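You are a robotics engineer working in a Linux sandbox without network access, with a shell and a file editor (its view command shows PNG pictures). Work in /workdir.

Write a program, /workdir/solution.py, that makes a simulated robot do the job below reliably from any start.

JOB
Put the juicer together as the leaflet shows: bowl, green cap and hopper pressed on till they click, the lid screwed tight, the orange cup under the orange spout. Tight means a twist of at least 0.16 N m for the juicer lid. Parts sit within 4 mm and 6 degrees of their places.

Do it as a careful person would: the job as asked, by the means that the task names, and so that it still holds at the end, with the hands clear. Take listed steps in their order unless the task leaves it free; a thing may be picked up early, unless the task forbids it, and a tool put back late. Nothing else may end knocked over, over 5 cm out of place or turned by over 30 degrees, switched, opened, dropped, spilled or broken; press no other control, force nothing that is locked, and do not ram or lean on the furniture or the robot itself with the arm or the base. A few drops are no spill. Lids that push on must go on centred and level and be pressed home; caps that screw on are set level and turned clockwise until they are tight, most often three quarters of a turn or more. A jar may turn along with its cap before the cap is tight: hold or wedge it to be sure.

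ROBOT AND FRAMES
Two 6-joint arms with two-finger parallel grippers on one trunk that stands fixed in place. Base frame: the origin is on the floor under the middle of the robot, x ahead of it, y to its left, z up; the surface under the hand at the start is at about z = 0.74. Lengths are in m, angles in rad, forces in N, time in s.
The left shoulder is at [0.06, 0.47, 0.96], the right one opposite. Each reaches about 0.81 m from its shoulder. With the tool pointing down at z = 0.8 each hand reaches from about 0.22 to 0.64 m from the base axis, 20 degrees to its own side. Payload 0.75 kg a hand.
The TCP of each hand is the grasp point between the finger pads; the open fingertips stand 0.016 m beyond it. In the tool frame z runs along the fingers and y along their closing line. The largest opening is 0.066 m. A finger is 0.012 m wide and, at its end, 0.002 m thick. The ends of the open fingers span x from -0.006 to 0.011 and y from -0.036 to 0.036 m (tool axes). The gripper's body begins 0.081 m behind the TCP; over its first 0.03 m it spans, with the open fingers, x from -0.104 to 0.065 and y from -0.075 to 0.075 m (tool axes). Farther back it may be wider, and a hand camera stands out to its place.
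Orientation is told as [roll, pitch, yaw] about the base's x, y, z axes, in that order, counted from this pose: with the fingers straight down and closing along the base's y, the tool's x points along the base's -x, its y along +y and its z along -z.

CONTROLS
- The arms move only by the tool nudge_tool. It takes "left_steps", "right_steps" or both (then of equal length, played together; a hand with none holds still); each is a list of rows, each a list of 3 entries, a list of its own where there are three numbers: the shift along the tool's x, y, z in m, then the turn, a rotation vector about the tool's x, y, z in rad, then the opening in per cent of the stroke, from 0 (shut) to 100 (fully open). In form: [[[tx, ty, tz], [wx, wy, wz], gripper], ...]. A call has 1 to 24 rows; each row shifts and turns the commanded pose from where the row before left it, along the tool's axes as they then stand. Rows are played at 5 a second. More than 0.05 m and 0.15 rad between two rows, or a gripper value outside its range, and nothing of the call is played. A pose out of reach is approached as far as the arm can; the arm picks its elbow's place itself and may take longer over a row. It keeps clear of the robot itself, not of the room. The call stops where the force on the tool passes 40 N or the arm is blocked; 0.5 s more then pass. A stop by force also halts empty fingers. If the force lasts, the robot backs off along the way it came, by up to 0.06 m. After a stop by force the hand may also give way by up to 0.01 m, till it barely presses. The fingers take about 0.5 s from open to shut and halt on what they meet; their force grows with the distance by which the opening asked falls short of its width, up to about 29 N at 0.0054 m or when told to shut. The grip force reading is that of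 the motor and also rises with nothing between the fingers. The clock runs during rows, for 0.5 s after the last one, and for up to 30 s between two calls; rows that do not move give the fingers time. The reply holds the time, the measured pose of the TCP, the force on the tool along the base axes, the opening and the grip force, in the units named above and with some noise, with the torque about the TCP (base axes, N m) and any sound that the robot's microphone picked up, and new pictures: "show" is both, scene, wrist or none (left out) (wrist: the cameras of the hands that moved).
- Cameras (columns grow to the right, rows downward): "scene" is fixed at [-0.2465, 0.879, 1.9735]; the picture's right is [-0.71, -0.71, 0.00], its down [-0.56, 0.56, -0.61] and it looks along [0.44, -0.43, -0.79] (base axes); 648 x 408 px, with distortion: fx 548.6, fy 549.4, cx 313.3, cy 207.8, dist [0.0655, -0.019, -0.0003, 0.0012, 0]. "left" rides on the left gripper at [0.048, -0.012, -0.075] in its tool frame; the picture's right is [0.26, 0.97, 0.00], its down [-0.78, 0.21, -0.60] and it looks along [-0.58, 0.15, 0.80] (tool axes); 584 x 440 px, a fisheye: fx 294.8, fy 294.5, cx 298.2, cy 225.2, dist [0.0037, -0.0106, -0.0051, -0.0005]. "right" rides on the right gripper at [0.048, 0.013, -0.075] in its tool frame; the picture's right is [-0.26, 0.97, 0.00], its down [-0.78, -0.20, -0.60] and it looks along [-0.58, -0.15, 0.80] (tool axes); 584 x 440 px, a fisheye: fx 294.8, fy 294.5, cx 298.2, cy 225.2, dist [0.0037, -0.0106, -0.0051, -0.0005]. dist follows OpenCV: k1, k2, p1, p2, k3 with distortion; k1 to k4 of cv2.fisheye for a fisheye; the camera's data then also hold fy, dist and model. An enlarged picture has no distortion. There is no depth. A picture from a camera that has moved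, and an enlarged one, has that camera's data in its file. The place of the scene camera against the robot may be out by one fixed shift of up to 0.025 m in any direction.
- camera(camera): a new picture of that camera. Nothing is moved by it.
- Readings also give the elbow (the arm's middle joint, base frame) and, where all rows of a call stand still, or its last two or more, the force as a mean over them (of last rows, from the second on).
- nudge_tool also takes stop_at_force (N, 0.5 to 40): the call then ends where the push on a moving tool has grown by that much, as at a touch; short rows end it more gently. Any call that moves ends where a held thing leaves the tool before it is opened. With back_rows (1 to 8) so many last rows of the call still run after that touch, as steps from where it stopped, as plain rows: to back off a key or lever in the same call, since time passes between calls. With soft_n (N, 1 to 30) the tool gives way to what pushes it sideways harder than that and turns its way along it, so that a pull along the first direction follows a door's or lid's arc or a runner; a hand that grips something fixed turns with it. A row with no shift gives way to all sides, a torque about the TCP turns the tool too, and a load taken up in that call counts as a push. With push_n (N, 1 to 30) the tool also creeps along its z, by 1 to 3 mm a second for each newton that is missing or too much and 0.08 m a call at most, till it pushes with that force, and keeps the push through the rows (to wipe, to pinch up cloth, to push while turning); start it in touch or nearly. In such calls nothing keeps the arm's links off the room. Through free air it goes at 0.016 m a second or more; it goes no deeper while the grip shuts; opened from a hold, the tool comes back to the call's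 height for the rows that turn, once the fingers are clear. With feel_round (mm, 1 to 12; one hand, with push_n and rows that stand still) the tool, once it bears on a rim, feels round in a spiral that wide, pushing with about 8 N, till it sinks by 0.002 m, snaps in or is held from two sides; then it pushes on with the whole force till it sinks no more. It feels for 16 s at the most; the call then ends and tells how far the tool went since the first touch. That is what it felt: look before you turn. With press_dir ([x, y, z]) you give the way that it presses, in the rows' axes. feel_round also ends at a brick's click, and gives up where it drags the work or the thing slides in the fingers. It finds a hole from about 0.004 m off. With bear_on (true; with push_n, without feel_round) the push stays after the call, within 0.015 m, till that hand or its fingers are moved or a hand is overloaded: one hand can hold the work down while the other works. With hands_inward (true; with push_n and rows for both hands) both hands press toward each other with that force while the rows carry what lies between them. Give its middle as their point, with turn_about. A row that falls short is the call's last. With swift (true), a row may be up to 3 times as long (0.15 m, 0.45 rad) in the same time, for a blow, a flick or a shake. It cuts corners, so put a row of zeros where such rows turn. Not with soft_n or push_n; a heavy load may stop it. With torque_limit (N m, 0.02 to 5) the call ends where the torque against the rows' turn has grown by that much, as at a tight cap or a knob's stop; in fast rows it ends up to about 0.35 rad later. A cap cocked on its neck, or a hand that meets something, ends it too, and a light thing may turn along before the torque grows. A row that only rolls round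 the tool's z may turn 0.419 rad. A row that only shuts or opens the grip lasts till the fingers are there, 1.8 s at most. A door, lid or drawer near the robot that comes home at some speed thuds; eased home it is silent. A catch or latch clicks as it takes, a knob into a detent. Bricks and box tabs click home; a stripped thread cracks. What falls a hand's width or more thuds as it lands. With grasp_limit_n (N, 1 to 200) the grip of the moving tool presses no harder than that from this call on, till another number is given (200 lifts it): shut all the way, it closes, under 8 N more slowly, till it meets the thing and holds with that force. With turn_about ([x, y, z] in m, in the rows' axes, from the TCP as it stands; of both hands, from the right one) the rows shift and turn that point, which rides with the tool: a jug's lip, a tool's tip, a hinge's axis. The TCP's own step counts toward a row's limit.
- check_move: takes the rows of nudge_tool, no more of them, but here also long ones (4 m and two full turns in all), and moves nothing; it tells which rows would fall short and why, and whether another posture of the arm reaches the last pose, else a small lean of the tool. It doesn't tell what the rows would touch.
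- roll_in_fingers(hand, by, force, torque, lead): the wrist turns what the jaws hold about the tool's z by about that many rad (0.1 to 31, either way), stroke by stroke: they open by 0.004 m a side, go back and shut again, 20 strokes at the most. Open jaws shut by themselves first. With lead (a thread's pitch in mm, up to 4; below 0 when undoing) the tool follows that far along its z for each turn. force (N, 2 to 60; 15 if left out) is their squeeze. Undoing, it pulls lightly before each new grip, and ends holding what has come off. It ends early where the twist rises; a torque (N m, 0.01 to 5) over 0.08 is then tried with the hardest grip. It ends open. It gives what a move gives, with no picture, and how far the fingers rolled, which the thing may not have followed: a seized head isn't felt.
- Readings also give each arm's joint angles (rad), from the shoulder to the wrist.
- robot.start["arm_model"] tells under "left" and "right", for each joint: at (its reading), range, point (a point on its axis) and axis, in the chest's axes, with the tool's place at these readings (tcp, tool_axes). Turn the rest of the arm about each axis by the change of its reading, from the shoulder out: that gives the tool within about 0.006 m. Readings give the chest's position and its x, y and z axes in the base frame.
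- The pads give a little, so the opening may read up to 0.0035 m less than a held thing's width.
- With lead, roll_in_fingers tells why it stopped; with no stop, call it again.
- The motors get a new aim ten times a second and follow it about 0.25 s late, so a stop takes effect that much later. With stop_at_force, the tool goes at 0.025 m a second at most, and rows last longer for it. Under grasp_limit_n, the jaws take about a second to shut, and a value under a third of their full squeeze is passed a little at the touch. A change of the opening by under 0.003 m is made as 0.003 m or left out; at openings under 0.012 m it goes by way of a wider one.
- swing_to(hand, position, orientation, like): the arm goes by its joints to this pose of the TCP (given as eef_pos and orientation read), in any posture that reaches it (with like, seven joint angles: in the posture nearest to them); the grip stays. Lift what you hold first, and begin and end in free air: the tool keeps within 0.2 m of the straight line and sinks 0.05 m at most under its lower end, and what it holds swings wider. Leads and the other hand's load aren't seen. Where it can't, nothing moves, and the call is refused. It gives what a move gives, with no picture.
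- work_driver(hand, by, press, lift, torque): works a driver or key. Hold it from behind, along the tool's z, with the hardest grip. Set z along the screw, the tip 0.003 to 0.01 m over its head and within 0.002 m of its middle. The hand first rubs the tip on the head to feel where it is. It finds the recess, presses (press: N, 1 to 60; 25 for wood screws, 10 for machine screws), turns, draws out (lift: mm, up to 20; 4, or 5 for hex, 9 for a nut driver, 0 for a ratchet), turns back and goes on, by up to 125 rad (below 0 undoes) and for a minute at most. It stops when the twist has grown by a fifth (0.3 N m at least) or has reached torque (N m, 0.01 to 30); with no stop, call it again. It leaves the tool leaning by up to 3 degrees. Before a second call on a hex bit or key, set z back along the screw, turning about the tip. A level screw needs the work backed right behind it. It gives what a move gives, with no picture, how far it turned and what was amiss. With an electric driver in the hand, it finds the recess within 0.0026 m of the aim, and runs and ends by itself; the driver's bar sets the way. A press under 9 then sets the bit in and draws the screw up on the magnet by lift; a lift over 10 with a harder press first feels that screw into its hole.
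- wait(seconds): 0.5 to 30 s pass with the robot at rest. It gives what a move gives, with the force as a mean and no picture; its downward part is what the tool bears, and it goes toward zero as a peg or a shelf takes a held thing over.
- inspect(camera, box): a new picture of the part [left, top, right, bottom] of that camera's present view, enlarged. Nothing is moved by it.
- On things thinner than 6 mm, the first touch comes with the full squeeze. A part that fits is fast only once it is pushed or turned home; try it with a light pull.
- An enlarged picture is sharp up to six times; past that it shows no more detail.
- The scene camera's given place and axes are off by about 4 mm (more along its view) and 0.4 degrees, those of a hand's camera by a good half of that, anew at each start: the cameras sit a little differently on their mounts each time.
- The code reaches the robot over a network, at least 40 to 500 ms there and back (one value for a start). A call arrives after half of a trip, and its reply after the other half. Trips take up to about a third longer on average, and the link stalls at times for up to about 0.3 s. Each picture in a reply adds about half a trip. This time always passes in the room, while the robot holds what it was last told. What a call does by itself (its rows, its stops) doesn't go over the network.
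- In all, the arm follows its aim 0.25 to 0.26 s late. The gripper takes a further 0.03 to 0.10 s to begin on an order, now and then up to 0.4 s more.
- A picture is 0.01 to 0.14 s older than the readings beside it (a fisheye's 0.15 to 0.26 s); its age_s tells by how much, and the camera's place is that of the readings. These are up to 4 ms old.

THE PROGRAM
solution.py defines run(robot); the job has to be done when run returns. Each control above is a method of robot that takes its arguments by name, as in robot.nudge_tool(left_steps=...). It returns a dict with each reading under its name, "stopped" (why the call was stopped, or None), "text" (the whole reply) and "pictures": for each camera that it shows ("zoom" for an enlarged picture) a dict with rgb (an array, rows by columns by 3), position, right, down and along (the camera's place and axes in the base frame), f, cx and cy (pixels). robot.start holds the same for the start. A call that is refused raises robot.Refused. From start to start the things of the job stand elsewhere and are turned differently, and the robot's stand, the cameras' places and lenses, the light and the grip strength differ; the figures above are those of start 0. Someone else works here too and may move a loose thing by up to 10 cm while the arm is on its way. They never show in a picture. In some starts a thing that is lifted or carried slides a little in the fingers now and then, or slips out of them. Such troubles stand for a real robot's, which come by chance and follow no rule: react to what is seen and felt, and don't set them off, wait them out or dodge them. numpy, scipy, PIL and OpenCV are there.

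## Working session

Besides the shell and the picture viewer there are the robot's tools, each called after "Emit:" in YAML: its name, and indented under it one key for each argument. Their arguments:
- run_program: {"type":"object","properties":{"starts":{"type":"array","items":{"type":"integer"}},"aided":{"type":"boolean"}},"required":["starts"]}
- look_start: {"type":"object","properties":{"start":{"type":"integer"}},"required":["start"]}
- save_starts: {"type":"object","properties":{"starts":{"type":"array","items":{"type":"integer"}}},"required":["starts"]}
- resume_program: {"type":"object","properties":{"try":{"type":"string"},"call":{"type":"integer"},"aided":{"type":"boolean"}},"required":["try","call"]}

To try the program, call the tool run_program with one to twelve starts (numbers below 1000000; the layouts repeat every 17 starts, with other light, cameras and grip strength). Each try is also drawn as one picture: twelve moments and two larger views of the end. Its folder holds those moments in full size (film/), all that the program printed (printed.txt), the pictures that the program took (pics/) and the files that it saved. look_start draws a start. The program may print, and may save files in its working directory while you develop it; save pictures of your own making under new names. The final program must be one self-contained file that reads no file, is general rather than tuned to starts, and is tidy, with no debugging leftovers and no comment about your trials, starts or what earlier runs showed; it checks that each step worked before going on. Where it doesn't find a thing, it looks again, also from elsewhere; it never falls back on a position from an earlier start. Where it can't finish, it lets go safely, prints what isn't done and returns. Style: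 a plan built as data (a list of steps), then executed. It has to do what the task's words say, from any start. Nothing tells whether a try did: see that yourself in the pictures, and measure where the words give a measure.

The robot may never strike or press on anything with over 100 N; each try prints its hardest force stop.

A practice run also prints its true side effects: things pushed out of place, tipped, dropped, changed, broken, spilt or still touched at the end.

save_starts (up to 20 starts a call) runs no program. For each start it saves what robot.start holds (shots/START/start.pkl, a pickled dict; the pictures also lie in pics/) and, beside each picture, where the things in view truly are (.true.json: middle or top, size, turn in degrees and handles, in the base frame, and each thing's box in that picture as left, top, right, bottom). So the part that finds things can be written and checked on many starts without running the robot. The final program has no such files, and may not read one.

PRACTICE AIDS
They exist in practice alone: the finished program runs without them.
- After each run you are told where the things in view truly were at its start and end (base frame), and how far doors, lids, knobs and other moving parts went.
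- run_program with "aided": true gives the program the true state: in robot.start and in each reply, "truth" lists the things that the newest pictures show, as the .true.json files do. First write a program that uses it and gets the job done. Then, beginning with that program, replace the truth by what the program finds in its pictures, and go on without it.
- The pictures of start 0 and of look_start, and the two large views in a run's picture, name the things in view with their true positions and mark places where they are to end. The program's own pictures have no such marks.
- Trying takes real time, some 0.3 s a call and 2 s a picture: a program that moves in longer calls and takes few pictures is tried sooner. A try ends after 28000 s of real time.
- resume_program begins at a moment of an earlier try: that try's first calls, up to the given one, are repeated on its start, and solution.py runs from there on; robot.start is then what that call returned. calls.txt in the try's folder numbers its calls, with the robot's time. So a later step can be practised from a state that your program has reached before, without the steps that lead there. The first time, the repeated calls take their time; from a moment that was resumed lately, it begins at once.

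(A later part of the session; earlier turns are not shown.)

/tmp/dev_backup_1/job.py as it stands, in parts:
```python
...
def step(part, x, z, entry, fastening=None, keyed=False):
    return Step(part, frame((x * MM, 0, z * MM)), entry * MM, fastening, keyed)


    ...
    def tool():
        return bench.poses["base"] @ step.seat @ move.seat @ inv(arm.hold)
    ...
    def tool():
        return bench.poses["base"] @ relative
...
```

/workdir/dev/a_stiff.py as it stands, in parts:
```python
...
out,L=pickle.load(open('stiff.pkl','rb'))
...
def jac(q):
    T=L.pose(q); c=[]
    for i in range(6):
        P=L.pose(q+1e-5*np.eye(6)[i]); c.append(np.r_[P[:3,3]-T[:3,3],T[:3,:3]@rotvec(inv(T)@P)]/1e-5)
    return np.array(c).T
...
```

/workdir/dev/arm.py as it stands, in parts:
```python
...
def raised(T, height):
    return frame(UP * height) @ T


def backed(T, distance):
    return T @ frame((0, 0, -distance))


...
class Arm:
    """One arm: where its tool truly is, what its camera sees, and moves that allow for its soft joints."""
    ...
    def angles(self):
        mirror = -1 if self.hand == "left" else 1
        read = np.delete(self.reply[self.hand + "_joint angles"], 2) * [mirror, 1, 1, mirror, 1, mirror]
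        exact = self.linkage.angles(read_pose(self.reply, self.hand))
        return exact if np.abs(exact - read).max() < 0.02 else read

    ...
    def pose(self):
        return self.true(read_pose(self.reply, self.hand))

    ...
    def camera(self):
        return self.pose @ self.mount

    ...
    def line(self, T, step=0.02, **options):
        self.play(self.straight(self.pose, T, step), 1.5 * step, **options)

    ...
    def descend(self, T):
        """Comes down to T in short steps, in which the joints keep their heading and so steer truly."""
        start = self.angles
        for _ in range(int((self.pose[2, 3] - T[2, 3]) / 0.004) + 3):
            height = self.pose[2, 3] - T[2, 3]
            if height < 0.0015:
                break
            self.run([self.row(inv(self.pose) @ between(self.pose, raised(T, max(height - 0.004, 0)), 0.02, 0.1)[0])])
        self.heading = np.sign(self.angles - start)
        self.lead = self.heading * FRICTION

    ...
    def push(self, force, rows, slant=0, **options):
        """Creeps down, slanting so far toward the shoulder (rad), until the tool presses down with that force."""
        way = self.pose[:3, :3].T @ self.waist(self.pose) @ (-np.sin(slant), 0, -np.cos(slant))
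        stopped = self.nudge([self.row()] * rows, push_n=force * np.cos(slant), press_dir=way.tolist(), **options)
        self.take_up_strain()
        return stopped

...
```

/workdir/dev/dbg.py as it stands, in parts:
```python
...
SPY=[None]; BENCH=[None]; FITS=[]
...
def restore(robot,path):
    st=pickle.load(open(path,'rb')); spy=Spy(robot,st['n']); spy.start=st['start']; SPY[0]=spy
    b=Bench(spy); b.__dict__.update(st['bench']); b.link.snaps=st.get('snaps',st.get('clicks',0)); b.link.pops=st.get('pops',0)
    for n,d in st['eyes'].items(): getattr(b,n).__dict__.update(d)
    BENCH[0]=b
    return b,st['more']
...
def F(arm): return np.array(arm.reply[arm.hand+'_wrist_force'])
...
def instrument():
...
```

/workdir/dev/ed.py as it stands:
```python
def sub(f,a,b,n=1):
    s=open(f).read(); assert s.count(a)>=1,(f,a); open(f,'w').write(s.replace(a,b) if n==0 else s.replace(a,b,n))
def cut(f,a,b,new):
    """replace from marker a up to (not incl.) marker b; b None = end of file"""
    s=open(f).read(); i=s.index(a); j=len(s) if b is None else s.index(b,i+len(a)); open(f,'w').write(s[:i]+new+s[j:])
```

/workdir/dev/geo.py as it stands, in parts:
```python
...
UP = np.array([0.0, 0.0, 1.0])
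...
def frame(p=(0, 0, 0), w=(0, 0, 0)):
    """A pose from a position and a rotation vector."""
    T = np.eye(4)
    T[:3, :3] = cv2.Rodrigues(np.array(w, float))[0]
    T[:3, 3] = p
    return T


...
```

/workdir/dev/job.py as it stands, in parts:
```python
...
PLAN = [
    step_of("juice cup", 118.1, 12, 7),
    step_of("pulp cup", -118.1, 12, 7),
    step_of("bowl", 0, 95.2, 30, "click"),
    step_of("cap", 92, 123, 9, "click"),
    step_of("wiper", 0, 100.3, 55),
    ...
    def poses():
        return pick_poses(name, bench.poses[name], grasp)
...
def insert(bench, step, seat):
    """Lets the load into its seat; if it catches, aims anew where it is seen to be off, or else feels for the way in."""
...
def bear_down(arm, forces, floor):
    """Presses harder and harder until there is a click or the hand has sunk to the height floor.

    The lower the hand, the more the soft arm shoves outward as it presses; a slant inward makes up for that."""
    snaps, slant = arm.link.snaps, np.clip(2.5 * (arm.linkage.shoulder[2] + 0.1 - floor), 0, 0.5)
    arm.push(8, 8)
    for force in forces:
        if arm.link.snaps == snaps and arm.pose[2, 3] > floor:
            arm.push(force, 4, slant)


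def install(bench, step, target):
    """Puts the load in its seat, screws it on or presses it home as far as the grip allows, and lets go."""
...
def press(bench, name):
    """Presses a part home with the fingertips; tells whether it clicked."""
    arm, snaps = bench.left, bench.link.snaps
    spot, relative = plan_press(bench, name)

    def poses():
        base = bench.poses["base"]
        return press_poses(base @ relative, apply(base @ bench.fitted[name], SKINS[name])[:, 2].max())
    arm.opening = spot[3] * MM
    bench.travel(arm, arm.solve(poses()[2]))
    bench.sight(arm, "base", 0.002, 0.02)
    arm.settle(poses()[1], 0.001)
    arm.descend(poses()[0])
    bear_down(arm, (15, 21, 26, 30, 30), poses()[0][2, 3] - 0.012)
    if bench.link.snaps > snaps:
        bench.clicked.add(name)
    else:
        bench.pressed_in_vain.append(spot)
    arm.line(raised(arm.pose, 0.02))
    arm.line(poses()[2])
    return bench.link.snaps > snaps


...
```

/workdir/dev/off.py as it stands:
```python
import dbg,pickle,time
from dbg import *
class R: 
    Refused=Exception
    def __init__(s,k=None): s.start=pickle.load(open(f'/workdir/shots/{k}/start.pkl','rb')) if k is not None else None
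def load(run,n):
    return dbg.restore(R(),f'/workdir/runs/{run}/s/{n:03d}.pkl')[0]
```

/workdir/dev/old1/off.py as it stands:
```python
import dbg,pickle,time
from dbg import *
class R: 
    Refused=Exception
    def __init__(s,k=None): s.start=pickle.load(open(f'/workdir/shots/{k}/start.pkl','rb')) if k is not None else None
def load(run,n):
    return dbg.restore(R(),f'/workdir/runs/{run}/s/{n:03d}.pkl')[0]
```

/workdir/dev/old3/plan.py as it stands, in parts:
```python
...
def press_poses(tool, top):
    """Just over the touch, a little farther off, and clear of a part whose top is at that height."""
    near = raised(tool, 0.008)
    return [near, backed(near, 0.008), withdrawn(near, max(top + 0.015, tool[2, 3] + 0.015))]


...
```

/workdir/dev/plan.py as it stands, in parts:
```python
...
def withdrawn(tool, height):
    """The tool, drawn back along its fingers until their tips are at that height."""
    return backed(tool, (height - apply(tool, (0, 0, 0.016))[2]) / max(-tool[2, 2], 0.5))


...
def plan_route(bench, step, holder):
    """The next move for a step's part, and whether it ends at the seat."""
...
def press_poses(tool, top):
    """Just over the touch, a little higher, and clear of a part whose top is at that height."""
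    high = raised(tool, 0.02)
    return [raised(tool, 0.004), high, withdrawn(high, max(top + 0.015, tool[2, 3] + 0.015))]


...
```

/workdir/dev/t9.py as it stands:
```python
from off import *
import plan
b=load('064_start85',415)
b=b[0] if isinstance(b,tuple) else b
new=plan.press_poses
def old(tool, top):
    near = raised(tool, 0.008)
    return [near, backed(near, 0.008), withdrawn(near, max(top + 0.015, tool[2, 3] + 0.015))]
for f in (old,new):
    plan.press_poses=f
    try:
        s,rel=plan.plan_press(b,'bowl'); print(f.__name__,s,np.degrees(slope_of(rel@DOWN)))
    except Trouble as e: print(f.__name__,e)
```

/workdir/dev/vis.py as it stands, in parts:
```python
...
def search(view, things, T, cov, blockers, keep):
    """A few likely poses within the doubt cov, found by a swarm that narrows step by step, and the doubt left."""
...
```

```bash
cd /workdir/dev; cat > x_lid.py <<'E'
import dbg, job as J, cv2
from dbg import *
def go(robot,path):
    instrument(); bench,more=restore(robot,path); arm=bench.left; arm.reply=robot.start; arm.opening=0; s=bench.link.snaps
    def state(tag):
        SPY[0].camera(camera='scene'); t=SPY[0].truth
        print(tag,'z',round(arm.pose[2,3]*1000,1),'F',F(arm),'w',arm.width,[(n,t[n]['foot_top_z'],t[n]['tilt']) for n in('bowl','lid','cap','auger') if n in t],bench.link.snaps-s)
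    state('a')
    for k,f in enumerate((8,15,21,26,30,30)):
        arm.push(f,6,0.2*bool(k)); state(f)
        if bench.link.snaps>s: break
E
cat > ../solution.py <<'E'
import sys; sys.path.insert(0,'/workdir/dev')
import x_lid
def run(robot): x_lid.go(robot,'/workdir/runs/064_start85/s/415.pkl')
E
cd ../runs; tail -n +1 064_start85/calls.txt | sed -n '1p;$p'; for r in 041_start31 049_start60 050_start65; do echo $r; awk '/heard: pop/{f=1} f' $r/log.txt | grep -E "heard|TROUBLE|  press |VERDICT|^==" | uniq | cut -c1-110 | head -12; done
```

```text
1 4.3 s nudge_tool
417 760.4 s camera
041_start31
   [418 t=660.2] {'push_n': 6} heard: pop
== lid call 425 t=675.7
   [435 t=694.8] {'push_n': 21} heard: snap
  press [437 t=697.5] cpu 2.6 bowl snaps 3
== lid call 437 t=697.5
== hopper call 437 t=697.5
== hopper call 455 t=733.3
== hopper call 462 t=751.3
== hopper call 478 t=780.9
   [493 t=803.4] {'push_n': 6} heard: pop
== hopper call 511 t=838.9
   [522 t=859.1] {'push_n': 26} heard: snap
049_start60
   [363 t=495.8] {'push_n': 6, 'torque_limit': 0.3} heard: pop
== lid call 367 t=503.8
  press [379 t=522.6] cpu 2.1 bowl snaps 2
  press [392 t=546.5] cpu 2.3 bowl snaps 2
   [403 t=566.3] {'push_n': 21} heard: snap
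  press [405 t=568.8] cpu 2.1 bowl snaps 3
== lid call 405 t=568.8
== hopper call 405 t=568.8
== hopper call 422 t=598.7
== hopper call 431 t=618.3
== hopper call 449 t=646.6
== hopper call 464 t=664.5
050_start65
   [375 t=526.0] {'push_n': 6, 'feel_round': 4} the left tool went since the first touch: [-0.0025, 0.0046, -0
!! TROUBLE hopper the hopper sits badly
== hopper call 379 t=529.5
== hopper call 389 t=545.0
== hopper call 407 t=562.8
   [414 t=576.4] {'push_n': 21} heard: snap
  press [416 t=578.9] cpu 2.5 bowl snaps 3
== hopper call 416 t=578.9
   [427 t=595.0] {'push_n': 26} heard: snap
  press [429 t=597.4] cpu 1.0 hopper snaps 4
== hopper call 429 t=597.4
== pusher call 429 t=597.4
```

Emit:
resume_program:
  try: "064_start85"
  call: 413
  aided: true

```text
start 85: the program ran to its end; ended at 747 s after 13 calls; force stops 0; side effects: jc lid is still touched; picture: runs/065_start85/film.png
truly, at the start (base frame, m): juicer base middle [0.459, 0.206, 0.802], turned -2.0 degrees; juice cup middle [0.324, 0.031, 0.779], turned 159.0 degrees; pulp cup middle [0.317, -0.076, 0.779], turned -30.0 degrees; wiper frame middle [0.658, 0.704, 0.775], turned -154.0 degrees; juicer strainer middle [0.559, -0.015, 0.782], turned -88.0 degrees; juicer auger middle [0.449, 0.015, 0.787], turned -95.0 degrees; food pusher middle [0.343, -0.195, 0.786], turned -55.0 degrees; juicer bowl middle [0.375, 0.602, 0.77], turned -76.0 degrees; drip stop cap middle [0.458, -0.198, 0.751], turned -151.0 degrees; juicer lid middle [0.598, 0.482, 0.792], turned 166.0 degrees; juicer hopper middle [0.58, -0.209, 0.758], turned -85.0 degrees
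truly, at the end (base frame, m): juicer base middle [0.459, 0.206, 0.802], turned -2.0 degrees; juice cup middle [0.578, 0.202, 0.791], turned -158.0 degrees; pulp cup middle [0.342, 0.211, 0.791], turned 27.0 degrees; wiper frame middle [0.461, 0.205, 0.875], turned 53.0 degrees; juicer strainer middle [0.46, 0.206, 0.882], turned 14.0 degrees; juicer auger middle [0.46, 0.207, 0.891], turned -82.0 degrees; food pusher middle [0.343, -0.195, 0.786], turned -55.0 degrees; juicer bowl middle [0.463, 0.217, 0.865], turned -2.0 degrees; drip stop cap middle [0.552, 0.202, 0.874], turned 172.0 degrees; juicer lid middle [0.46, 0.205, 0.938], turned 107.0 degrees; juicer hopper middle [0.58, -0.209, 0.758], turned -85.0 degrees; juicer leaflet middle [0.77, 0.172, 0.873], turned -85.0 degrees
a z 971.0 F [-4.4  1.2 -3.6] w 0.0438 [('bowl', [0.835, 0.895], 0), ('lid', [0.885, 0.99], 0), ('cap', [0.863, 0.885], 0), ('auger', [0.844, 0.938], 0)] 0
8 z 970.8 F [ 0.4 -0.6 11.2] w 0.0438 [('bowl', [0.835, 0.895], 0), ('lid', [0.885, 0.99], 0), ('cap', [0.863, 0.885], 0), ('auger', [0.844, 0.938], 0)] 0
15 z 970.7 F [ 2.  -1.1 16.8] w 0.0438 [('bowl', [0.835, 0.895], 0), ('lid', [0.885, 0.99], 0), ('cap', [0.863, 0.885], 0), ('auger', [0.844, 0.938], 0)] 0
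21 z 970.5 F [ 2.7 -0.9 20.6] w 0.0438 [('bowl', [0.835, 0.895], 0), ('lid', [0.885, 0.99], 0), ('cap', [0.863, 0.885], 0), ('auger', [0.844, 0.938], 0)] 0
26 z 970.5 F [ 2.4 -0.9 28.2] w 0.044 [('bowl', [0.835, 0.895], 0), ('lid', [0.885, 0.99], 0), ('cap', [0.863, 0.885], 0), ('auger', [0.844, 0.938], 0)] 0
30 z 970.3 F [ 1.7 -0.8 30.9] w 0.044 [('bowl', [0.835, 0.895], 0), ('lid', [0.885, 0.99], 0), ('cap', [0.863, 0.885], 0), ('auger', [0.844, 0.938], 0)] 0
30 z 970.3 F [ 0.4 -0.9 31.6] w 0.044 [('bowl', [0.835, 0.895], 0), ('lid', [0.885, 0.99], 0), ('cap', [0.863, 0.885], 0), ('auger', [0.844, 0.938], 0)] 0
```

```bash
cd /workdir/dev; python - <<'E'
from ed import *
sub('plan.py','''    """Just over the touch, a little higher, and clear of a part whose top is at that height."""
    high = raised(tool, 0.02)
    return [raised(tool, 0.004), high, withdrawn(high, max(top + 0.015, tool[2, 3] + 0.015))]''','''    """Just over the touch, a little farther off, and clear of a part whose top is at that height."""
    near = raised(tool, 0.007)
    return [near, backed(near, 0.012), withdrawn(near, max(top + 0.015, tool[2, 3] + 0.015))]''')
sub('job.py','poses()[0][2, 3] - 0.012)','poses()[0][2, 3] - 0.015)')
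sub('job.py','    arm.line(raised(arm.pose, 0.02))\n    arm.line(poses()[2])','    arm.line(raised(arm.pose, poses()[0][2, 3] - arm.pose[2, 3]))\n    arm.line(poses()[2])')
E
OMP_NUM_THREADS=1 python t9.py; cat > a4.py <<'E'
import re,glob,numpy as np,sys
part=sys.argv[1]; rows=[]
for f in sorted(glob.glob('/workdir/runs/0[3-6]*_start*/log.txt')):
    L=open(f).read().split('\n'); tgt=None
    for i,l in enumerate(L):
        m=re.search(r'direct True tilt (-?\d+) target \[ *([-\d.]+) +([-\d.]+)',l)
        if m: tgt=np.array([float(m[2]),float(m[3])]); tl=int(m[1])
        m=re.search(r'  offer \[(\d+).*REL '+part+r' est \[(.*?)\] true \[(.*?)\].* tilt (\d+)',l)
        if m and tgt is not None:
            nx=next((x for x in L[i:i+12] if 'rests_in' in x),None)
            if nx:
                k=re.search(r'(True|False) (\S+) REL .* est \[(.*?)\] true \[(.*?)\].* tilt (\d+)',nx)
                if k: rows.append((np.linalg.norm(tgt-(60,470)),f.split('/')[3],tl,m[2],m[3],m[4],k[1],k[3],k[4],k[5]))
for r in sorted(rows): print(f'{r[0]:.0f}',r[1][:3]+'_'+r[1][9:],'t',r[2],'offer',' '.join(r[3].split()),'/',r[5],'->',r[6][0],' '.join(r[7].split()),'| true',' '.join(r[8].split()),'tilt',r[9])
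E
python a4.py cap
```

```text
old (-69, 0, 32.2, 0) 36.00000000000002
press_poses (-69, 0, 32.2, 0) 36.00000000000002
353 049_57 t 0 offer -0.7 0.7 12.1 / 0 -> T -0.8 0.1 2.3 | true 0.6 -0.8 1. tilt 2
355 051_74 t 1 offer 0.2 -0. 11.8 / 1 -> T -0.7 0. 2.3 | true -0.4 -0.8 1. tilt 0
369 051_69 t 36 offer -0.1 -0.3 13.2 / 1 -> T 0. -0.3 2.1 | true 0.8 -0.4 1. tilt 2
370 046_52 t 36 offer 0.6 1. 13.4 / 1 -> F -0.7 -0.5 3.2 | true 1.8 -0.5 0. tilt 10
399 049_54 t 0 offer 0.1 0.2 10.8 / 0 -> T -0.3 0.2 1.5 | true 0.2 0.5 1. tilt 1
399 051_71 t 1 offer -0.6 1. 11. / 1 -> T 0.3 0.1 2.2 | true 0.2 -1.4 1. tilt 1
400 041_37 t 0 offer 0.1 0.1 13. / 1 -> F -0.9 0.3 4.1 | true 1.2 -1. 0. tilt 6
460 058_81 t 12 offer -0.5 -0.1 12.8 / 0 -> T -0. 0.7 2.1 | true -0.5 -0.5 1. tilt 0
460 050_64 t 0 offer 0.4 -0.2 12.3 / 0 -> F 0.3 0.6 8. | true -0.5 -0.5 6. tilt 4
481 058_82 t 0 offer -0.4 -0.2 11.9 / 0 -> T 0.1 0.3 2.5 | true -0.1 -1.1 1. tilt 0
481 034_4 t 3 offer -0.4 0.3 11.8 / 5 -> F -0.7 2.8 9.1 | true -0.8 3. 8. tilt 3
482 041_31 t 0 offer -0.8 -0.6 12.5 / 1 -> F -0.5 -0.6 9.3 | true 1.7 -1.2 5. tilt 7
482 059_99 t 1 offer -0.7 -0.1 12. / 0 -> T -0.2 -0.1 1.9 | true -0.1 -0.9 1. tilt 0
482 046_55 t 1 offer -0.3 0.6 12.4 / 1 -> T 0.6 0.3 2.3 | true 0.2 -0. 1. tilt 1
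483 050_65 t 0 offer -1.4 0. 13.4 / 0 -> T -0.1 -0.2 2.3 | true -0.3 -0.3 1. tilt 0
483 051_72 t 1 offer 0.1 0.2 11.3 / 0 -> T 0.5 0.6 2.9 | true 0.2 -0. 1. tilt 0
490 050_62 t 24 offer -0.8 0.2 9.5 / 1 -> T 0.2 0.7 1.9 | true 0.6 -0.7 1. tilt 0
490 035_11 t 23 offer -0. -0.2 12.7 / 1 -> F -0.5 -1.6 8.3 | true -0.7 -3.4 6. tilt 7
490 056_79 t 48 offer -0.4 0.3 12.1 / 0 -> T -0.3 1.4 1.3 | true -0.2 0.1 1. tilt 0
491 051_73 t 0 offer 0.1 -1.8 13. / 0 -> F 0.2 1.1 2.1 | true 1. -1.1 0. tilt 7
492 046_56 t 0 offer 0.4 -0.4 12.5 / 0 -> F 0.3 0.9 2.7 | true 0.4 -1.1 1. tilt 5
493 035_5 t 2 offer -1. 0.1 11.4 / 3 -> T -0.6 0. 2.3 | true -0.8 0.9 1. tilt 5
516 049_59 t 37 offer 1.2 -1. 13.2 / 1 -> F 0.3 -1.8 7.4 | true 1. -1.1 8. tilt 1
517 050_67 t 12 offer 0.5 0.1 11.5 / 0 -> F -0.1 0. 7.4 | true 2.6 -0.2 7. tilt 1
517 059_93 t 37 offer 0.2 0.6 13.4 / 0 -> F -0.1 -1.4 6.9 | true -0.5 -1.1 5. tilt 1
518 041_33 t 0 offer 0. 1.4 13.4 / 0 -> F 0.4 0.7 9.1 | true 1.3 -0.2 6. tilt 4
519 037_16 t 48 offer -0.3 1.1 11.6 / 0 -> T -0.2 -1.5 3.7 | true 1.4 -0.2 4. tilt 0
522 041_32 t 12 offer 0.5 -0.6 11.7 / 1 -> F -0.7 -0.3 4.2 | true 1.1 0.5 0. tilt 6
522 041_32 t 1 offer 1.2 0.9 11.8 / 0 -> F -1.4 0.5 4.5 | true 1.1 0.6 0. tilt 7
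524 050_66 t 12 offer 0.7 0.2 12.7 / 1 -> F -0.3 -0.7 3.1 | true 1.1 -1.7 1. tilt 6
525 059_117 t 24 offer 0.5 -0.4 12.6 / 1 -> T -0.2 0.1 2.8 | true 0.1 -1. 1. tilt 3
530 035_12 t 36 offer -2. -0.2 13.2 / 2 -> T -0.1 -0.7 1.1 | true 1.1 0.6 0. tilt 2
530 050_58 t 12 offer -0.1 -0. 13.5 / 1 -> T -0.1 -0.1 2.3 | true 0.2 -0. 1. tilt 1
531 059_92 t 12 offer -0.8 0.1 10.1 / 1 -> T -0.2 0.4 2.8 | true 1.8 -0. 1. tilt 0
531 035_10 t 2 offer -0.2 0.8 13.4 / 2 -> F 0.2 -0.9 2.4 | true 1.2 1.2 0. tilt 7
532 051_75 t 12 offer -0.3 0.9 9.3 / 1 -> F -0.3 0.6 8.1 | true 0.6 -0. 5. tilt 2
532 056_78 t 48 offer -0.1 0.8 10.8 / 1 -> F 0.4 -1. 7. | true 1.2 -0.8 7. tilt 1
534 041_44 t 1 offer -0.1 -0.8 13.1 / 1 -> T -0. 0.4 3.6 | true -0.8 0.2 1. tilt 1
534 034_7 t 10 offer -0.3 0.4 11.9 / 4 -> F -1.3 1.9 9.4 | true -1. 2. 8. tilt 3
534 034_7 t 22 offer 1.1 0.6 12.5 / 0 -> F -0.2 -0.1 7.6 | true 1. -0. 6. tilt 3
535 049_61 t 0 offer 0.1 0.7 10.3 / 0 -> T 0.5 0.6 2.3 | true 0.2 0.2 1. tilt 0
535 058_80 t 1 offer 0.4 1.6 11.5 / 1 -> T -0.1 0.5 2.5 | true 1.1 1. 1. tilt 0
536 050_63 t 36 offer -0.8 1.2 12.9 / 3 -> F -0.3 2.4 11.4 | true 0. 2.6 9. tilt 3
552 042_43 t 48 offer -0. 1.1 13.4 / 0 -> T 0.5 -0.1 1.9 | true 0. -0. 1. tilt 0
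553 059_94 t 12 offer -0.4 0. 11.5 / 1 -> T -0.7 0. 2.1 | true 0.2 -0. 1. tilt 0
554 049_60 t 12 offer -1.5 -0.1 13.1 / 1 -> T -0.5 0.4 2.8 | true -0.6 -1. 1. tilt 1
557 035_9 t 11 offer -0.2 1. 12.1 / 2 -> F -0.5 3.2 7.2 | true -2.6 3.9 2. tilt 17
557 035_9 t 24 offer -0.5 -0.1 12.7 / 35 -> F -1.2 -1. 5.7 | true -1. 3.9 8. tilt 34
560 042_34 t 12 offer 0.3 -0.4 11.4 / 0 -> T -0.2 -0.3 1.9 | true 0.1 -1.3 1. tilt 1
560 051_68 t 1 offer -0.4 0.4 18.5 / 0 -> F -0.6 0.3 4.8 | true 1. -0.1 2. tilt 9
560 059_85 t 1 offer -0.3 0.1 24.3 / 0 -> F -0.8 0.3 3.4 | true 1.1 0. 0. tilt 9
560 064_85 t 1 offer 1. 0.1 26.4 / 0 -> F -0.9 0.1 4.9 | true 3.1 0. -1. tilt 21
560 064_85 t 48 offer 0.1 -0.1 12.4 / 0 -> T 0.2 0.7 0.7 | true 0.1 1. 1. tilt 0
561 046_51 t 12 offer 0.2 -0.2 11.6 / 0 -> T -0.4 0.4 2.3 | true 0.1 -0.4 1. tilt 2
572 042_36 t 12 offer -0.3 -0.1 11.9 / 180 -> F 0.2 -0.2 11.9 | true 0.1 -1. 9. tilt 180
573 051_70 t 12 offer 1.5 1.7 11.5 / 1 -> T 0.2 0.8 2.1 | true 0.6 -1. 1. tilt 1
573 046_53 t 12 offer 0.6 1.4 11.5 / 1 -> T 0. 1.4 2.8 | true -0.2 -1. 1. tilt 4
```

```bash
cd /workdir/dev; python - <<'E'
from ed import *
sub('arm.py','''        for _ in range(int((self.pose[2, 3] - T[2, 3]) / 0.004) + 3):
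            height = self.pose[2, 3] - T[2, 3]
            if height < 0.0015:
                break''','''        for _ in range(int((self.pose[2, 3] - T[2, 3]) / 0.004) + 8):
            height = self.pose[2, 3] - T[2, 3]
            if height < 0.0015 or self.reply[self.hand + "_wrist_force"][2] > 15:
                break''')
E
cat > x_off.py <<'E'
import dbg, job as J, arm as A
from dbg import *
def go(robot,path):
    instrument(); bench,more=restore(robot,path); arm=bench.left; step=PLAN[3]; n0=A.Arm.nudge
    def nudge(s,rows,**o):
        r=n0(s,rows,**o)
        if s.load:
            e=inv(bench.poses['base']@step.seat)@s.pose@s.hold
            print(SPY[0].n,sys._getframe(2).f_code.co_name,sys._getframe(3).f_code.co_name,len(rows),e[:3,3]*1000,'F',F(s),'q',np.degrees(s.angles),'lead',s.lead*1000)
        return r
    A.Arm.nudge=nudge
    move,_=plan_route(bench,step,arm); J.install(bench,step,move.target); print(bench.clicked)
E
cat > ../solution.py <<'E'
import sys; sys.path.insert(0,'/workdir/dev')
import x_off
def run(robot): x_off.go(robot,'/workdir/runs/059_start85/s/163.pkl')
E
```

```text
(no output)
```

Emit:
resume_program:
  try: "059_start85"
  call: 163
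  aided: true

```text
start 85: the program ran to its end; ended at 323 s after 30 calls; force stops 0; side effects: none; picture: runs/066_start85/film.png
truly, at the start (base frame, m): juicer base middle [0.459, 0.206, 0.802], turned -2.0 degrees; juice cup middle [0.324, 0.031, 0.779], turned 159.0 degrees; pulp cup middle [0.317, -0.076, 0.779], turned -30.0 degrees; wiper frame middle [0.658, 0.704, 0.775], turned -154.0 degrees; juicer strainer middle [0.559, -0.015, 0.782], turned -88.0 degrees; juicer auger middle [0.449, 0.015, 0.787], turned -95.0 degrees; food pusher middle [0.343, -0.195, 0.786], turned -55.0 degrees; juicer bowl middle [0.375, 0.602, 0.77], turned -76.0 degrees; drip stop cap middle [0.458, -0.198, 0.751], turned -151.0 degrees; juicer lid middle [0.598, 0.482, 0.792], turned 166.0 degrees; juicer hopper middle [0.58, -0.209, 0.758], turned -85.0 degrees
truly, at the end (base frame, m): juicer base middle [0.459, 0.206, 0.802], turned -2.0 degrees; juice cup middle [0.578, 0.201, 0.791], turned -158.0 degrees; pulp cup middle [0.342, 0.211, 0.791], turned 27.0 degrees; wiper frame middle [0.658, 0.704, 0.775], turned -154.0 degrees; juicer strainer middle [0.559, -0.015, 0.782], turned -88.0 degrees; juicer auger middle [0.449, 0.015, 0.787], turned -95.0 degrees; juicer bowl middle [0.462, 0.218, 0.865], turned -2.0 degrees; drip stop cap middle [0.55, 0.202, 0.874], turned -49.0 degrees; juicer lid middle [0.598, 0.482, 0.792], turned 166.0 degrees; juicer hopper middle [0.58, -0.209, 0.758], turned -85.0 degrees; juicer leaflet middle [0.77, 0.172, 0.873], turned -85.0 degrees
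offer 1 [ 1.4 -0.1 39.3] F [-9.9  5.8 -1.4] q [-28.8  45.4  46.1   0.3  86.6 -26.4] lead [ -2.  -15.    7.    2.   -3.5  -2.6]
175 descend offer 1 [ 1.4 -0.5 36.9] F [ 4.2 -2.1  2.5] q [-28.9  45.5  46.4   0.3  86.2 -26.6] lead [ -2.  -15.    7.    2.   -3.5  -2.6]
176 descend offer 1 [-1.4  1.  34.6] F [-11.4   5.7  -1.9] q [-28.8  45.8  46.2   0.2  87.1 -26.5] lead [ -2.  -15.    7.    2.   -3.5  -2.6]
177 descend offer 1 [ 1.1  0.6 31.7] F [1.6 0.3 1.7] q [-28.8  46.1  46.2   0.4  86.4 -26.5] lead [ -2.  -15.    7.    2.   -3.5  -2.6]
178 descend offer 1 [ 1.3  0.4 25.3] F [ 4.7 -2.4  2. ] q [-28.8  46.3  47.2   0.5  85.2 -26.6] lead [ -2.  -15.    7.    2.   -3.5  -2.6]
179 descend offer 1 [-0.4 -0.1 21.6] F [ 3.8 -1.5  2. ] q [-28.8  46.3  47.9   0.1  84.9 -26.5] lead [ -2.  -15.    7.    2.   -3.5  -2.6]
180 descend offer 1 [-0.1 -1.  17.6] F [ 4.7 -2.5  3. ] q [-29.   46.2  48.7   0.3  83.7 -26.5] lead [ -2.  -15.    7.    2.   -3.5  -2.6]
181 descend offer 1 [-0.2 -0.9 16.3] F [-1.   0.6  0.9] q [-29.   46.2  49.    0.3  83.5 -26.5] lead [ -2.  -15.    7.    2.   -3.5  -2.6]
182 descend offer 1 [ 0.1 -0.9 14.5] F [ 1.5 -1.6  2.9] q [-29.   46.2  49.3   0.4  83.  -26.5] lead [ -2.  -15.    7.    2.   -3.5  -2.6]
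183 descend offer 1 [ 0.2 -0.8 11.6] F [ 2.3 -1.3  2.8] q [-29.   46.3  49.7   0.4  82.6 -26.5] lead [ -2.  -15.    7.    2.   -3.5  -2.6]
184 lower g 9 [ 0.7 -0.3  0.5] F [ 1.4 -1.3  8.1] q [-28.9  47.1  50.5   0.3  81.3 -26.5] lead [-2.  15.   7.   2.2 -3.5  2.6]
186 install go 2 [-0.5 -0.1  2.5] F [-0.2 -0.2 10.2] q [-28.8  47.1  50.5   0.3  81.2 -26.6] lead [-2.  16.6 11.8  2.2 -9.9  2.6]
187 bear_down install 8 [-0.5 -0.1  2.5] F [-0.5  1.  10.6] q [-28.8  47.1  50.5   0.3  81.2 -26.6] lead [-2.  16.6 11.8  2.2 -9.9  2.6]
188 bear_down install 4 [-0.3 -0.2  2.4] F [ 4.7 -2.6 14.6] q [-28.8  46.7  51.1   0.2  80.6 -26.5] lead [ -2.   17.4  14.1   2.2 -13.    2.6]
189 bear_down install 4 [-0.4 -0.1  2.4] F [ 6.4 -2.2 16.5] q [-28.8  46.2  52.1   0.2  79.7 -26.5] lead [ -2.   18.8  17.6   2.2 -17.9   2.5]
190 bear_down install 4 [-0.3  0.2  2.2] F [ 8.7 -5.  18.5] q [-28.8  45.3  53.9   0.2  77.9 -26.5] lead [ -2.   19.7  19.    2.2 -20.1   2.5]
191 bear_down install 4 [-0.5  0.4  1.2] F [ 9.1 -5.6 21.8] q [-28.8  44.   56.5   0.3  75.3 -26.5] lead [ -2.   20.7  20.2   2.2 -22.4   2.5]
192 let_go install 2 [-0.1 -0.   1.4] F [ 4.1 -2.3  1.1] q [-28.8  43.9  56.6   0.3  75.1 -26.5] lead [ -2.   22.6  22.    2.2 -26.1   2.5]
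{'cap', 'bowl'}
```

```bash
cd /workdir/dev; cat > a5.py <<'E'
exec(open('a_stiff.py').read().split('for rows in out')[0])
for name,q in (('table .41',out[0][0][1]),('table .31',out[1][0][1]),('table tilt',out[2][0][1]),('cap tips 12',np.radians([-28.6,36.6,66.3,-.7,63.1,4])),('cap grip 0',np.radians([-28.8,47.1,50.5,.3,81.2,-26])),
               ('bowl',L.angles(frame((.46,.21,.856))@DOWN)),('hopper',L.angles(frame((.46,.21,1.01))@DOWN)),('cap 48',L.angles(frame((.55,.2,.88),(0,0,-.5))@frame(w=(0,-.84,0))@DOWN))):
    s=name.ljust(12)
    for K in ((150,190,190,15,50,10),(150,200,300,15,65,10),(150,300,150,15,25,10),(150,120,190,15,25,10)):
        Jq=jac(q)[:3]; C=Jq@np.diag(1/np.array(K))@Jq.T; rad=np.array([np.cos(q[0]),np.sin(q[0]),0]); d=C[:,2]
        Kc=np.linalg.inv(C); s+=f' | slant {np.arctan2(d@rad,d[2]):.2f} Frad/Fz {(Kc[:,2]@rad)/Kc[2,2]:.2f} Kz {Kc[2,2]/1000:.1f} Kr {rad@Kc@rad/1000:.1f}'
    print(s)
E
python a5.py
```

```text
table .41    | slant 0.70 Frad/Fz -0.48 Kz 1.5 Kr 0.8 | slant 0.64 Frad/Fz -0.52 Kz 1.6 Kr 1.1 | slant 0.83 Frad/Fz -0.32 Kz 1.8 Kr 0.5 | slant 0.64 Frad/Fz -0.43 Kz 0.9 Kr 0.5
table .31    | slant 0.85 Frad/Fz -0.35 Kz 2.5 Kr 0.8 | slant 0.78 Frad/Fz -0.38 Kz 2.8 Kr 1.1 | slant 0.99 Frad/Fz -0.24 Kz 3.2 Kr 0.5 | slant 0.79 Frad/Fz -0.32 Kz 1.5 Kr 0.5
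table tilt   | slant 0.65 Frad/Fz -0.71 Kz 1.3 Kr 1.2 | slant 0.60 Frad/Fz -0.77 Kz 1.4 Kr 1.6 | slant 0.81 Frad/Fz -0.55 Kz 1.7 Kr 0.9 | slant 0.62 Frad/Fz -0.69 Kz 0.8 Kr 0.8
cap tips 12  | slant 0.34 Frad/Fz -0.73 Kz 0.6 Kr 1.2 | slant 0.29 Frad/Fz -0.73 Kz 0.6 Kr 1.6 | slant 0.50 Frad/Fz -0.55 Kz 0.7 Kr 0.7 | slant 0.32 Frad/Fz -0.59 Kz 0.4 Kr 0.7
cap grip 0   | slant 0.29 Frad/Fz -0.56 Kz 0.6 Kr 1.1 | slant 0.25 Frad/Fz -0.57 Kz 0.6 Kr 1.4 | slant 0.38 Frad/Fz -0.33 Kz 0.7 Kr 0.6 | slant 0.25 Frad/Fz -0.40 Kz 0.4 Kr 0.6
bowl         | slant 0.43 Frad/Fz -0.51 Kz 0.8 Kr 0.9 | slant 0.38 Frad/Fz -0.53 Kz 0.9 Kr 1.2 | slant 0.55 Frad/Fz -0.32 Kz 1.0 Kr 0.5 | slant 0.37 Frad/Fz -0.39 Kz 0.5 Kr 0.5
hopper       | slant 0.11 Frad/Fz -0.19 Kz 0.6 Kr 1.0 | slant 0.06 Frad/Fz -0.11 Kz 0.7 Kr 1.3 | slant 0.23 Frad/Fz -0.17 Kz 0.8 Kr 0.6 | slant 0.05 Frad/Fz -0.06 Kz 0.4 Kr 0.5
cap 48       | slant 0.42 Frad/Fz -1.35 Kz 0.9 Kr 2.7 | slant 0.38 Frad/Fz -1.43 Kz 1.0 Kr 3.5 | slant 0.55 Frad/Fz -1.22 Kz 1.4 Kr 2.8 | slant 0.40 Frad/Fz -1.37 Kz 0.6 Kr 1.8
```

```bash
cd /workdir/dev; python - <<'E'
from ed import *
sub('job.py','''    The lower the hand, the more the soft arm shoves outward as it presses; a slant inward makes up for that."""
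    snaps, slant = arm.link.snaps, np.clip(2.5 * (arm.linkage.shoulder[2] + 0.1 - floor), 0, 0.5)
''','''    The soft arm gives way as if it swung about a point just over its shoulder. A push along that arc does not shove sideways."""
    x, y, z = arm.linkage.shoulder + UP * 0.09 - arm.pose[:3, 3]
    snaps, slant = arm.link.snaps, np.arctan2(z, np.hypot(x, y))
''')
sub('arm.py','push_n=force * np.cos(slant)','push_n=float(force * np.cos(slant))')
E
cp stub.txt ../solution.py; awk '{ if (length($0)>130) print FILENAME": "FNR": "length($0) }' geo.py parts.py vis.py find.py kin.py arm.py bench.py plan.py job.py
```

```text
(no output)
```

Emit:
run_program:
  starts: [119,136,86,87,88,89,90,91]
  aided: true

```text
start 119: the program ran to its end; ended at 648 s after 430 calls; force stops 0; side effects: none; picture: runs/067_start119/film.png
truly, at the start (base frame, m): juicer base middle [0.459, 0.206, 0.802], turned -2.0 degrees; juice cup middle [0.324, 0.031, 0.779], turned 159.0 degrees; pulp cup middle [0.317, -0.076, 0.779], turned -30.0 degrees; wiper frame middle [0.658, 0.704, 0.775], turned -154.0 degrees; juicer strainer middle [0.559, -0.015, 0.782], turned -88.0 degrees; juicer auger middle [0.449, 0.015, 0.787], turned -95.0 degrees; food pusher middle [0.343, -0.195, 0.786], turned -55.0 degrees; juicer bowl middle [0.375, 0.602, 0.77], turned -76.0 degrees; drip stop cap middle [0.458, -0.198, 0.751], turned -151.0 degrees; juicer lid middle [0.598, 0.482, 0.792], turned 166.0 degrees; juicer hopper middle [0.58, -0.209, 0.758], turned -85.0 degrees
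truly, at the end (base frame, m): juicer base middle [0.459, 0.206, 0.802], turned -2.0 degrees; juice cup middle [0.577, 0.199, 0.791], turned -156.0 degrees; pulp cup middle [0.343, 0.21, 0.791], turned 28.0 degrees; wiper frame middle [0.658, 0.704, 0.775], turned -154.0 degrees; juicer strainer middle [0.559, -0.015, 0.782], turned -88.0 degrees; juicer auger middle [0.449, 0.015, 0.787], turned -95.0 degrees; food pusher middle [0.343, -0.195, 0.786], turned -55.0 degrees; juicer bowl middle [0.462, 0.218, 0.865], turned -3.0 degrees; drip stop cap middle [0.551, 0.202, 0.874], turned -65.0 degrees; juicer lid middle [0.598, 0.482, 0.792], turned 166.0 degrees; juicer hopper middle [0.58, -0.209, 0.758], turned -85.0 degrees
cap: the cap did not click
cap: the cap did not click
cap: the cap did not click
cap: the cap did not click
cap: the cap did not click
cap: the cap did not click
cap: the cap did not click
cap: the cap did not click
cap: the cap did not click
cap: the cap did not click
Not done (too many troubles): cap, wiper, strainer, auger, lid, hopper, pusher

start 136: the program ran to its end; ended at 731 s after 462 calls; force stops 0; side effects: none; picture: runs/067_start136/film.png
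truly, at the start (base frame, m): juicer base middle [0.459, 0.206, 0.802], turned -2.0 degrees; juice cup middle [0.324, 0.031, 0.779], turned 159.0 degrees; pulp cup middle [0.317, -0.076, 0.779], turned -30.0 degrees; wiper frame middle [0.658, 0.704, 0.775], turned -154.0 degrees; juicer strainer middle [0.559, -0.015, 0.782], turned -88.0 degrees; juicer auger middle [0.449, 0.015, 0.787], turned -95.0 degrees; food pusher middle [0.343, -0.195, 0.786], turned -55.0 degrees; juicer bowl middle [0.375, 0.602, 0.77], turned -76.0 degrees; drip stop cap middle [0.458, -0.198, 0.751], turned -151.0 degrees; juicer lid middle [0.598, 0.482, 0.792], turned 166.0 degrees; juicer hopper middle [0.58, -0.209, 0.758], turned -85.0 degrees
truly, at the end (base frame, m): juicer base middle [0.459, 0.206, 0.802], turned -2.0 degrees; juice cup middle [0.578, 0.201, 0.791], turned -157.0 degrees; pulp cup middle [0.342, 0.211, 0.791], turned 27.0 degrees; wiper frame middle [0.459, 0.207, 0.875], turned -122.0 degrees; juicer strainer middle [0.458, 0.205, 0.883], turned 76.0 degrees; juicer auger middle [0.459, 0.207, 0.891], turned -22.0 degrees; food pusher middle [0.46, 0.205, 0.995], turned -14.0 degrees; juicer bowl middle [0.462, 0.217, 0.865], turned -3.0 degrees; drip stop cap middle [0.551, 0.201, 0.874], turned -61.0 degrees; juicer lid middle [0.459, 0.206, 0.938], turned 107.0 degrees; juicer hopper middle [0.459, 0.206, 0.997], turned -2.0 degrees
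The juicer is put together.

start 86: the program ran to its end; ended at 678 s after 454 calls; force stops 0; side effects: none; picture: runs/067_start86/film.png
truly, at the start (base frame, m): juicer base middle [0.468, 0.276, 0.802], turned 177.0 degrees; juice cup middle [0.359, -0.018, 0.779], turned 17.0 degrees; pulp cup middle [0.433, -0.269, 0.779], turned 125.0 degrees; wiper frame middle [0.653, 0.679, 0.775], turned 0.0 degrees; juicer strainer middle [0.578, 0.072, 0.782], turned 118.0 degrees; juicer auger middle [0.315, -0.114, 0.787], turned -127.0 degrees; food pusher middle [0.444, 0.028, 0.786], turned 16.0 degrees; juicer bowl middle [0.397, 0.642, 0.77], turned -87.0 degrees; drip stop cap middle [0.457, -0.084, 0.751], turned 49.0 degrees; juicer lid middle [0.576, 0.491, 0.792], turned -19.0 degrees; juicer hopper middle [0.614, -0.13, 0.758], turned 23.0 degrees
truly, at the end (base frame, m): juicer base middle [0.468, 0.276, 0.802], turned 177.0 degrees; juice cup middle [0.352, 0.284, 0.791], turned 87.0 degrees; pulp cup middle [0.587, 0.269, 0.791], turned -161.0 degrees; wiper frame middle [0.467, 0.276, 0.875], turned 55.0 degrees; juicer strainer middle [0.469, 0.277, 0.883], turned -172.0 degrees; juicer auger middle [0.469, 0.277, 0.891], turned -100.0 degrees; food pusher middle [0.469, 0.276, 0.995], turned 28.0 degrees; juicer bowl middle [0.464, 0.264, 0.865], turned 177.0 degrees; drip stop cap middle [0.376, 0.281, 0.874], turned 137.0 degrees; juicer lid middle [0.468, 0.276, 0.938], turned -67.0 degrees; juicer hopper middle [0.468, 0.276, 0.997], turned 59.0 degrees
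The juicer is put together.

start 87: the program ran to its end; ended at 787 s after 531 calls; force stops 0; side effects: none; picture: runs/067_start87/film.png
truly, at the start (base frame, m): juicer base middle [0.397, 0.1, 0.802], turned -90.0 degrees; juice cup middle [0.241, -0.283, 0.779], turned 111.0 degrees; pulp cup middle [0.367, -0.377, 0.779], turned 58.0 degrees; wiper frame middle [0.543, 0.502, 0.775], turned -5.0 degrees; juicer strainer middle [0.364, -0.256, 0.782], turned -95.0 degrees; juicer auger middle [0.253, -0.415, 0.787], turned -158.0 degrees; food pusher middle [0.245, 0.027, 0.786], turned -33.0 degrees; juicer bowl middle [0.28, 0.401, 0.77], turned -74.0 degrees; drip stop cap middle [0.271, 0.176, 0.751], turned 21.0 degrees; juicer lid middle [0.472, 0.345, 0.792], turned -176.0 degrees; juicer hopper middle [0.522, -0.228, 0.758], turned -106.0 degrees
truly, at the end (base frame, m): juicer base middle [0.405, 0.101, 0.802], turned -89.0 degrees; juice cup middle [0.405, -0.018, 0.791], turned 23.0 degrees; pulp cup middle [0.404, 0.219, 0.791], turned -1.0 degrees; wiper frame middle [0.404, 0.101, 0.875], turned -49.0 degrees; juicer strainer middle [0.405, 0.099, 0.883], turned -75.0 degrees; juicer auger middle [0.405, 0.102, 0.891], turned -91.0 degrees; food pusher middle [0.406, 0.101, 0.995], turned -64.0 degrees; juicer bowl middle [0.417, 0.098, 0.865], turned -90.0 degrees; drip stop cap middle [0.405, 0.009, 0.874], turned 143.0 degrees; juicer lid middle [0.405, 0.101, 0.938], turned 126.0 degrees; juicer hopper middle [0.405, 0.101, 0.997], turned -17.0 degrees
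The juicer is put together.

start 88: the program ran to its end; ended at 673 s after 492 calls; force stops 0; side effects: none; picture: runs/067_start88/film.png
truly, at the start (base frame, m): juicer base middle [0.346, 0.349, 0.802], turned -4.0 degrees; juice cup middle [0.363, -0.088, 0.779], turned 126.0 degrees; pulp cup middle [0.238, -0.048, 0.779], turned 116.0 degrees; wiper frame middle [0.433, 0.765, 0.775], turned 45.0 degrees; juicer strainer middle [0.409, 0.091, 0.782], turned 107.0 degrees; juicer auger middle [0.282, 0.175, 0.787], turned -178.0 degrees; food pusher middle [0.383, 0.204, 0.786], turned 29.0 degrees; juicer bowl middle [0.255, 0.634, 0.77], turned 94.0 degrees; drip stop cap middle [0.452, 0.201, 0.751], turned -76.0 degrees; juicer lid middle [0.495, 0.551, 0.792], turned 107.0 degrees; juicer hopper middle [0.567, -0.096, 0.758], turned -133.0 degrees
truly, at the end (base frame, m): juicer base middle [0.346, 0.349, 0.802], turned -4.0 degrees; juice cup middle [0.463, 0.339, 0.791], turned 34.0 degrees; pulp cup middle [0.228, 0.356, 0.791], turned 97.0 degrees; wiper frame middle [0.346, 0.348, 0.875], turned -34.0 degrees; juicer strainer middle [0.346, 0.348, 0.883], turned 116.0 degrees; juicer auger middle [0.347, 0.348, 0.891], turned -136.0 degrees; food pusher middle [0.345, 0.348, 0.995], turned 42.0 degrees; juicer bowl middle [0.35, 0.36, 0.865], turned -4.0 degrees; drip stop cap middle [0.438, 0.342, 0.874], turned 71.0 degrees; juicer lid middle [0.346, 0.349, 0.938], turned 44.0 degrees; juicer hopper middle [0.346, 0.349, 0.997], turned 17.0 degrees
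wiper: the wiper does not lie in the fingers as it should
The juicer is put together.

start 89: the program ran to its end; ended at 720 s after 461 calls; force stops 0; side effects: none; picture: runs/067_start89/film.png
truly, at the start (base frame, m): juicer base middle [0.465, 0.301, 0.802], turned -90.0 degrees; juice cup middle [0.313, 0.404, 0.779], turned 40.0 degrees; pulp cup middle [0.277, -0.057, 0.779], turned -163.0 degrees; wiper frame middle [0.515, 0.7, 0.775], turned 141.0 degrees; juicer strainer middle [0.627, 0.056, 0.782], turned 97.0 degrees; juicer auger middle [0.351, 0.046, 0.787], turned -48.0 degrees; food pusher middle [0.485, 0.084, 0.786], turned 74.0 degrees; juicer bowl middle [0.3, 0.626, 0.77], turned 93.0 degrees; drip stop cap middle [0.44, -0.178, 0.751], turned -28.0 degrees; juicer lid middle [0.525, 0.544, 0.792], turned -90.0 degrees; juicer hopper middle [0.626, -0.091, 0.758], turned 43.0 degrees
truly, at the end (base frame, m): juicer base middle [0.465, 0.301, 0.802], turned -90.0 degrees; juice cup middle [0.466, 0.182, 0.791], turned -9.0 degrees; pulp cup middle [0.466, 0.419, 0.791], turned -147.0 degrees; wiper frame middle [0.464, 0.299, 0.875], turned 94.0 degrees; juicer strainer middle [0.465, 0.301, 0.883], turned -114.0 degrees; juicer auger middle [0.463, 0.301, 0.891], turned -2.0 degrees; food pusher middle [0.466, 0.3, 0.995], turned 106.0 degrees; juicer bowl middle [0.477, 0.298, 0.865], turned -89.0 degrees; drip stop cap middle [0.466, 0.209, 0.874], turned -132.0 degrees; juicer lid middle [0.465, 0.301, 0.938], turned -149.0 degrees; juicer hopper middle [0.465, 0.301, 0.997], turned 127.0 degrees
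The juicer is put together.

start 90: the program ran to its end; ended at 819 s after 498 calls; force stops 1, the hardest at 40 N; side effects: none; picture: runs/067_start90/film.png
truly, at the start (base frame, m): juicer base middle [0.478, 0.297, 0.802], turned -92.0 degrees; juice cup middle [0.327, 0.181, 0.779], turned 43.0 degrees; pulp cup middle [0.464, -0.247, 0.779], turned 115.0 degrees; wiper frame middle [0.63, 0.726, 0.775], turned -92.0 degrees; juicer strainer middle [0.574, 0.053, 0.782], turned 15.0 degrees; juicer auger middle [0.463, 0.032, 0.787], turned -167.0 degrees; food pusher middle [0.41, -0.117, 0.786], turned 107.0 degrees; juicer bowl middle [0.432, 0.707, 0.77], turned 89.0 degrees; drip stop cap middle [0.343, 0.431, 0.751], turned 91.0 degrees; juicer lid middle [0.63, 0.561, 0.792], turned 99.0 degrees; juicer hopper middle [0.663, -0.136, 0.758], turned 137.0 degrees
truly, at the end (base frame, m): juicer base middle [0.478, 0.297, 0.802], turned -92.0 degrees; juice cup middle [0.473, 0.177, 0.791], turned 12.0 degrees; pulp cup middle [0.484, 0.415, 0.791], turned 130.0 degrees; wiper frame middle [0.478, 0.297, 0.875], turned 103.0 degrees; juicer strainer middle [0.479, 0.298, 0.883], turned 88.0 degrees; juicer auger middle [0.479, 0.297, 0.891], turned -138.0 degrees; food pusher middle [0.477, 0.296, 0.995], turned 151.0 degrees; juicer bowl middle [0.49, 0.293, 0.865], turned -93.0 degrees; drip stop cap middle [0.474, 0.205, 0.874], turned 19.0 degrees; juicer lid middle [0.478, 0.297, 0.938], turned 35.0 degrees; juicer hopper middle [0.478, 0.297, 0.997], turned -144.0 degrees
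The juicer is put together.

start 91: the program ran to its end; ended at 652 s after 457 calls; force stops 0; side effects: none; picture: runs/067_start91/film.png
truly, at the start (base frame, m): juicer base middle [0.395, 0.204, 0.802], turned 174.0 degrees; juice cup middle [0.27, -0.086, 0.779], turned 43.0 degrees; pulp cup middle [0.313, -0.241, 0.779], turned -165.0 degrees; wiper frame middle [0.626, 0.701, 0.775], turned 9.0 degrees; juicer strainer middle [0.514, 0.022, 0.782], turned -32.0 degrees; juicer auger middle [0.317, 0.05, 0.787], turned -81.0 degrees; food pusher middle [0.368, -0.105, 0.786], turned -79.0 degrees; juicer bowl middle [0.314, 0.582, 0.77], turned -82.0 degrees; drip stop cap middle [0.452, -0.089, 0.751], turned 68.0 degrees; juicer lid middle [0.568, 0.52, 0.792], turned -121.0 degrees; juicer hopper middle [0.533, -0.192, 0.758], turned -145.0 degrees; juicer leaflet middle [0.743, 0.151, 0.873], turned -98.0 degrees
truly, at the end (base frame, m): juicer base middle [0.395, 0.204, 0.802], turned 174.0 degrees; juice cup middle [0.278, 0.217, 0.791], turned 159.0 degrees; pulp cup middle [0.513, 0.192, 0.791], turned -66.0 degrees; wiper frame middle [0.393, 0.205, 0.875], turned -133.0 degrees; juicer strainer middle [0.394, 0.205, 0.883], turned -82.0 degrees; juicer auger middle [0.394, 0.205, 0.891], turned -57.0 degrees; food pusher middle [0.395, 0.203, 0.995], turned -54.0 degrees; juicer bowl middle [0.391, 0.193, 0.865], turned 175.0 degrees; drip stop cap middle [0.303, 0.213, 0.874], turned 3.0 degrees; juicer lid middle [0.395, 0.204, 0.938], turned 175.0 degrees; juicer hopper middle [0.395, 0.204, 0.997], turned -122.0 degrees
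pulp cup: the pulp cup is not where it was
The juicer is put together.
```

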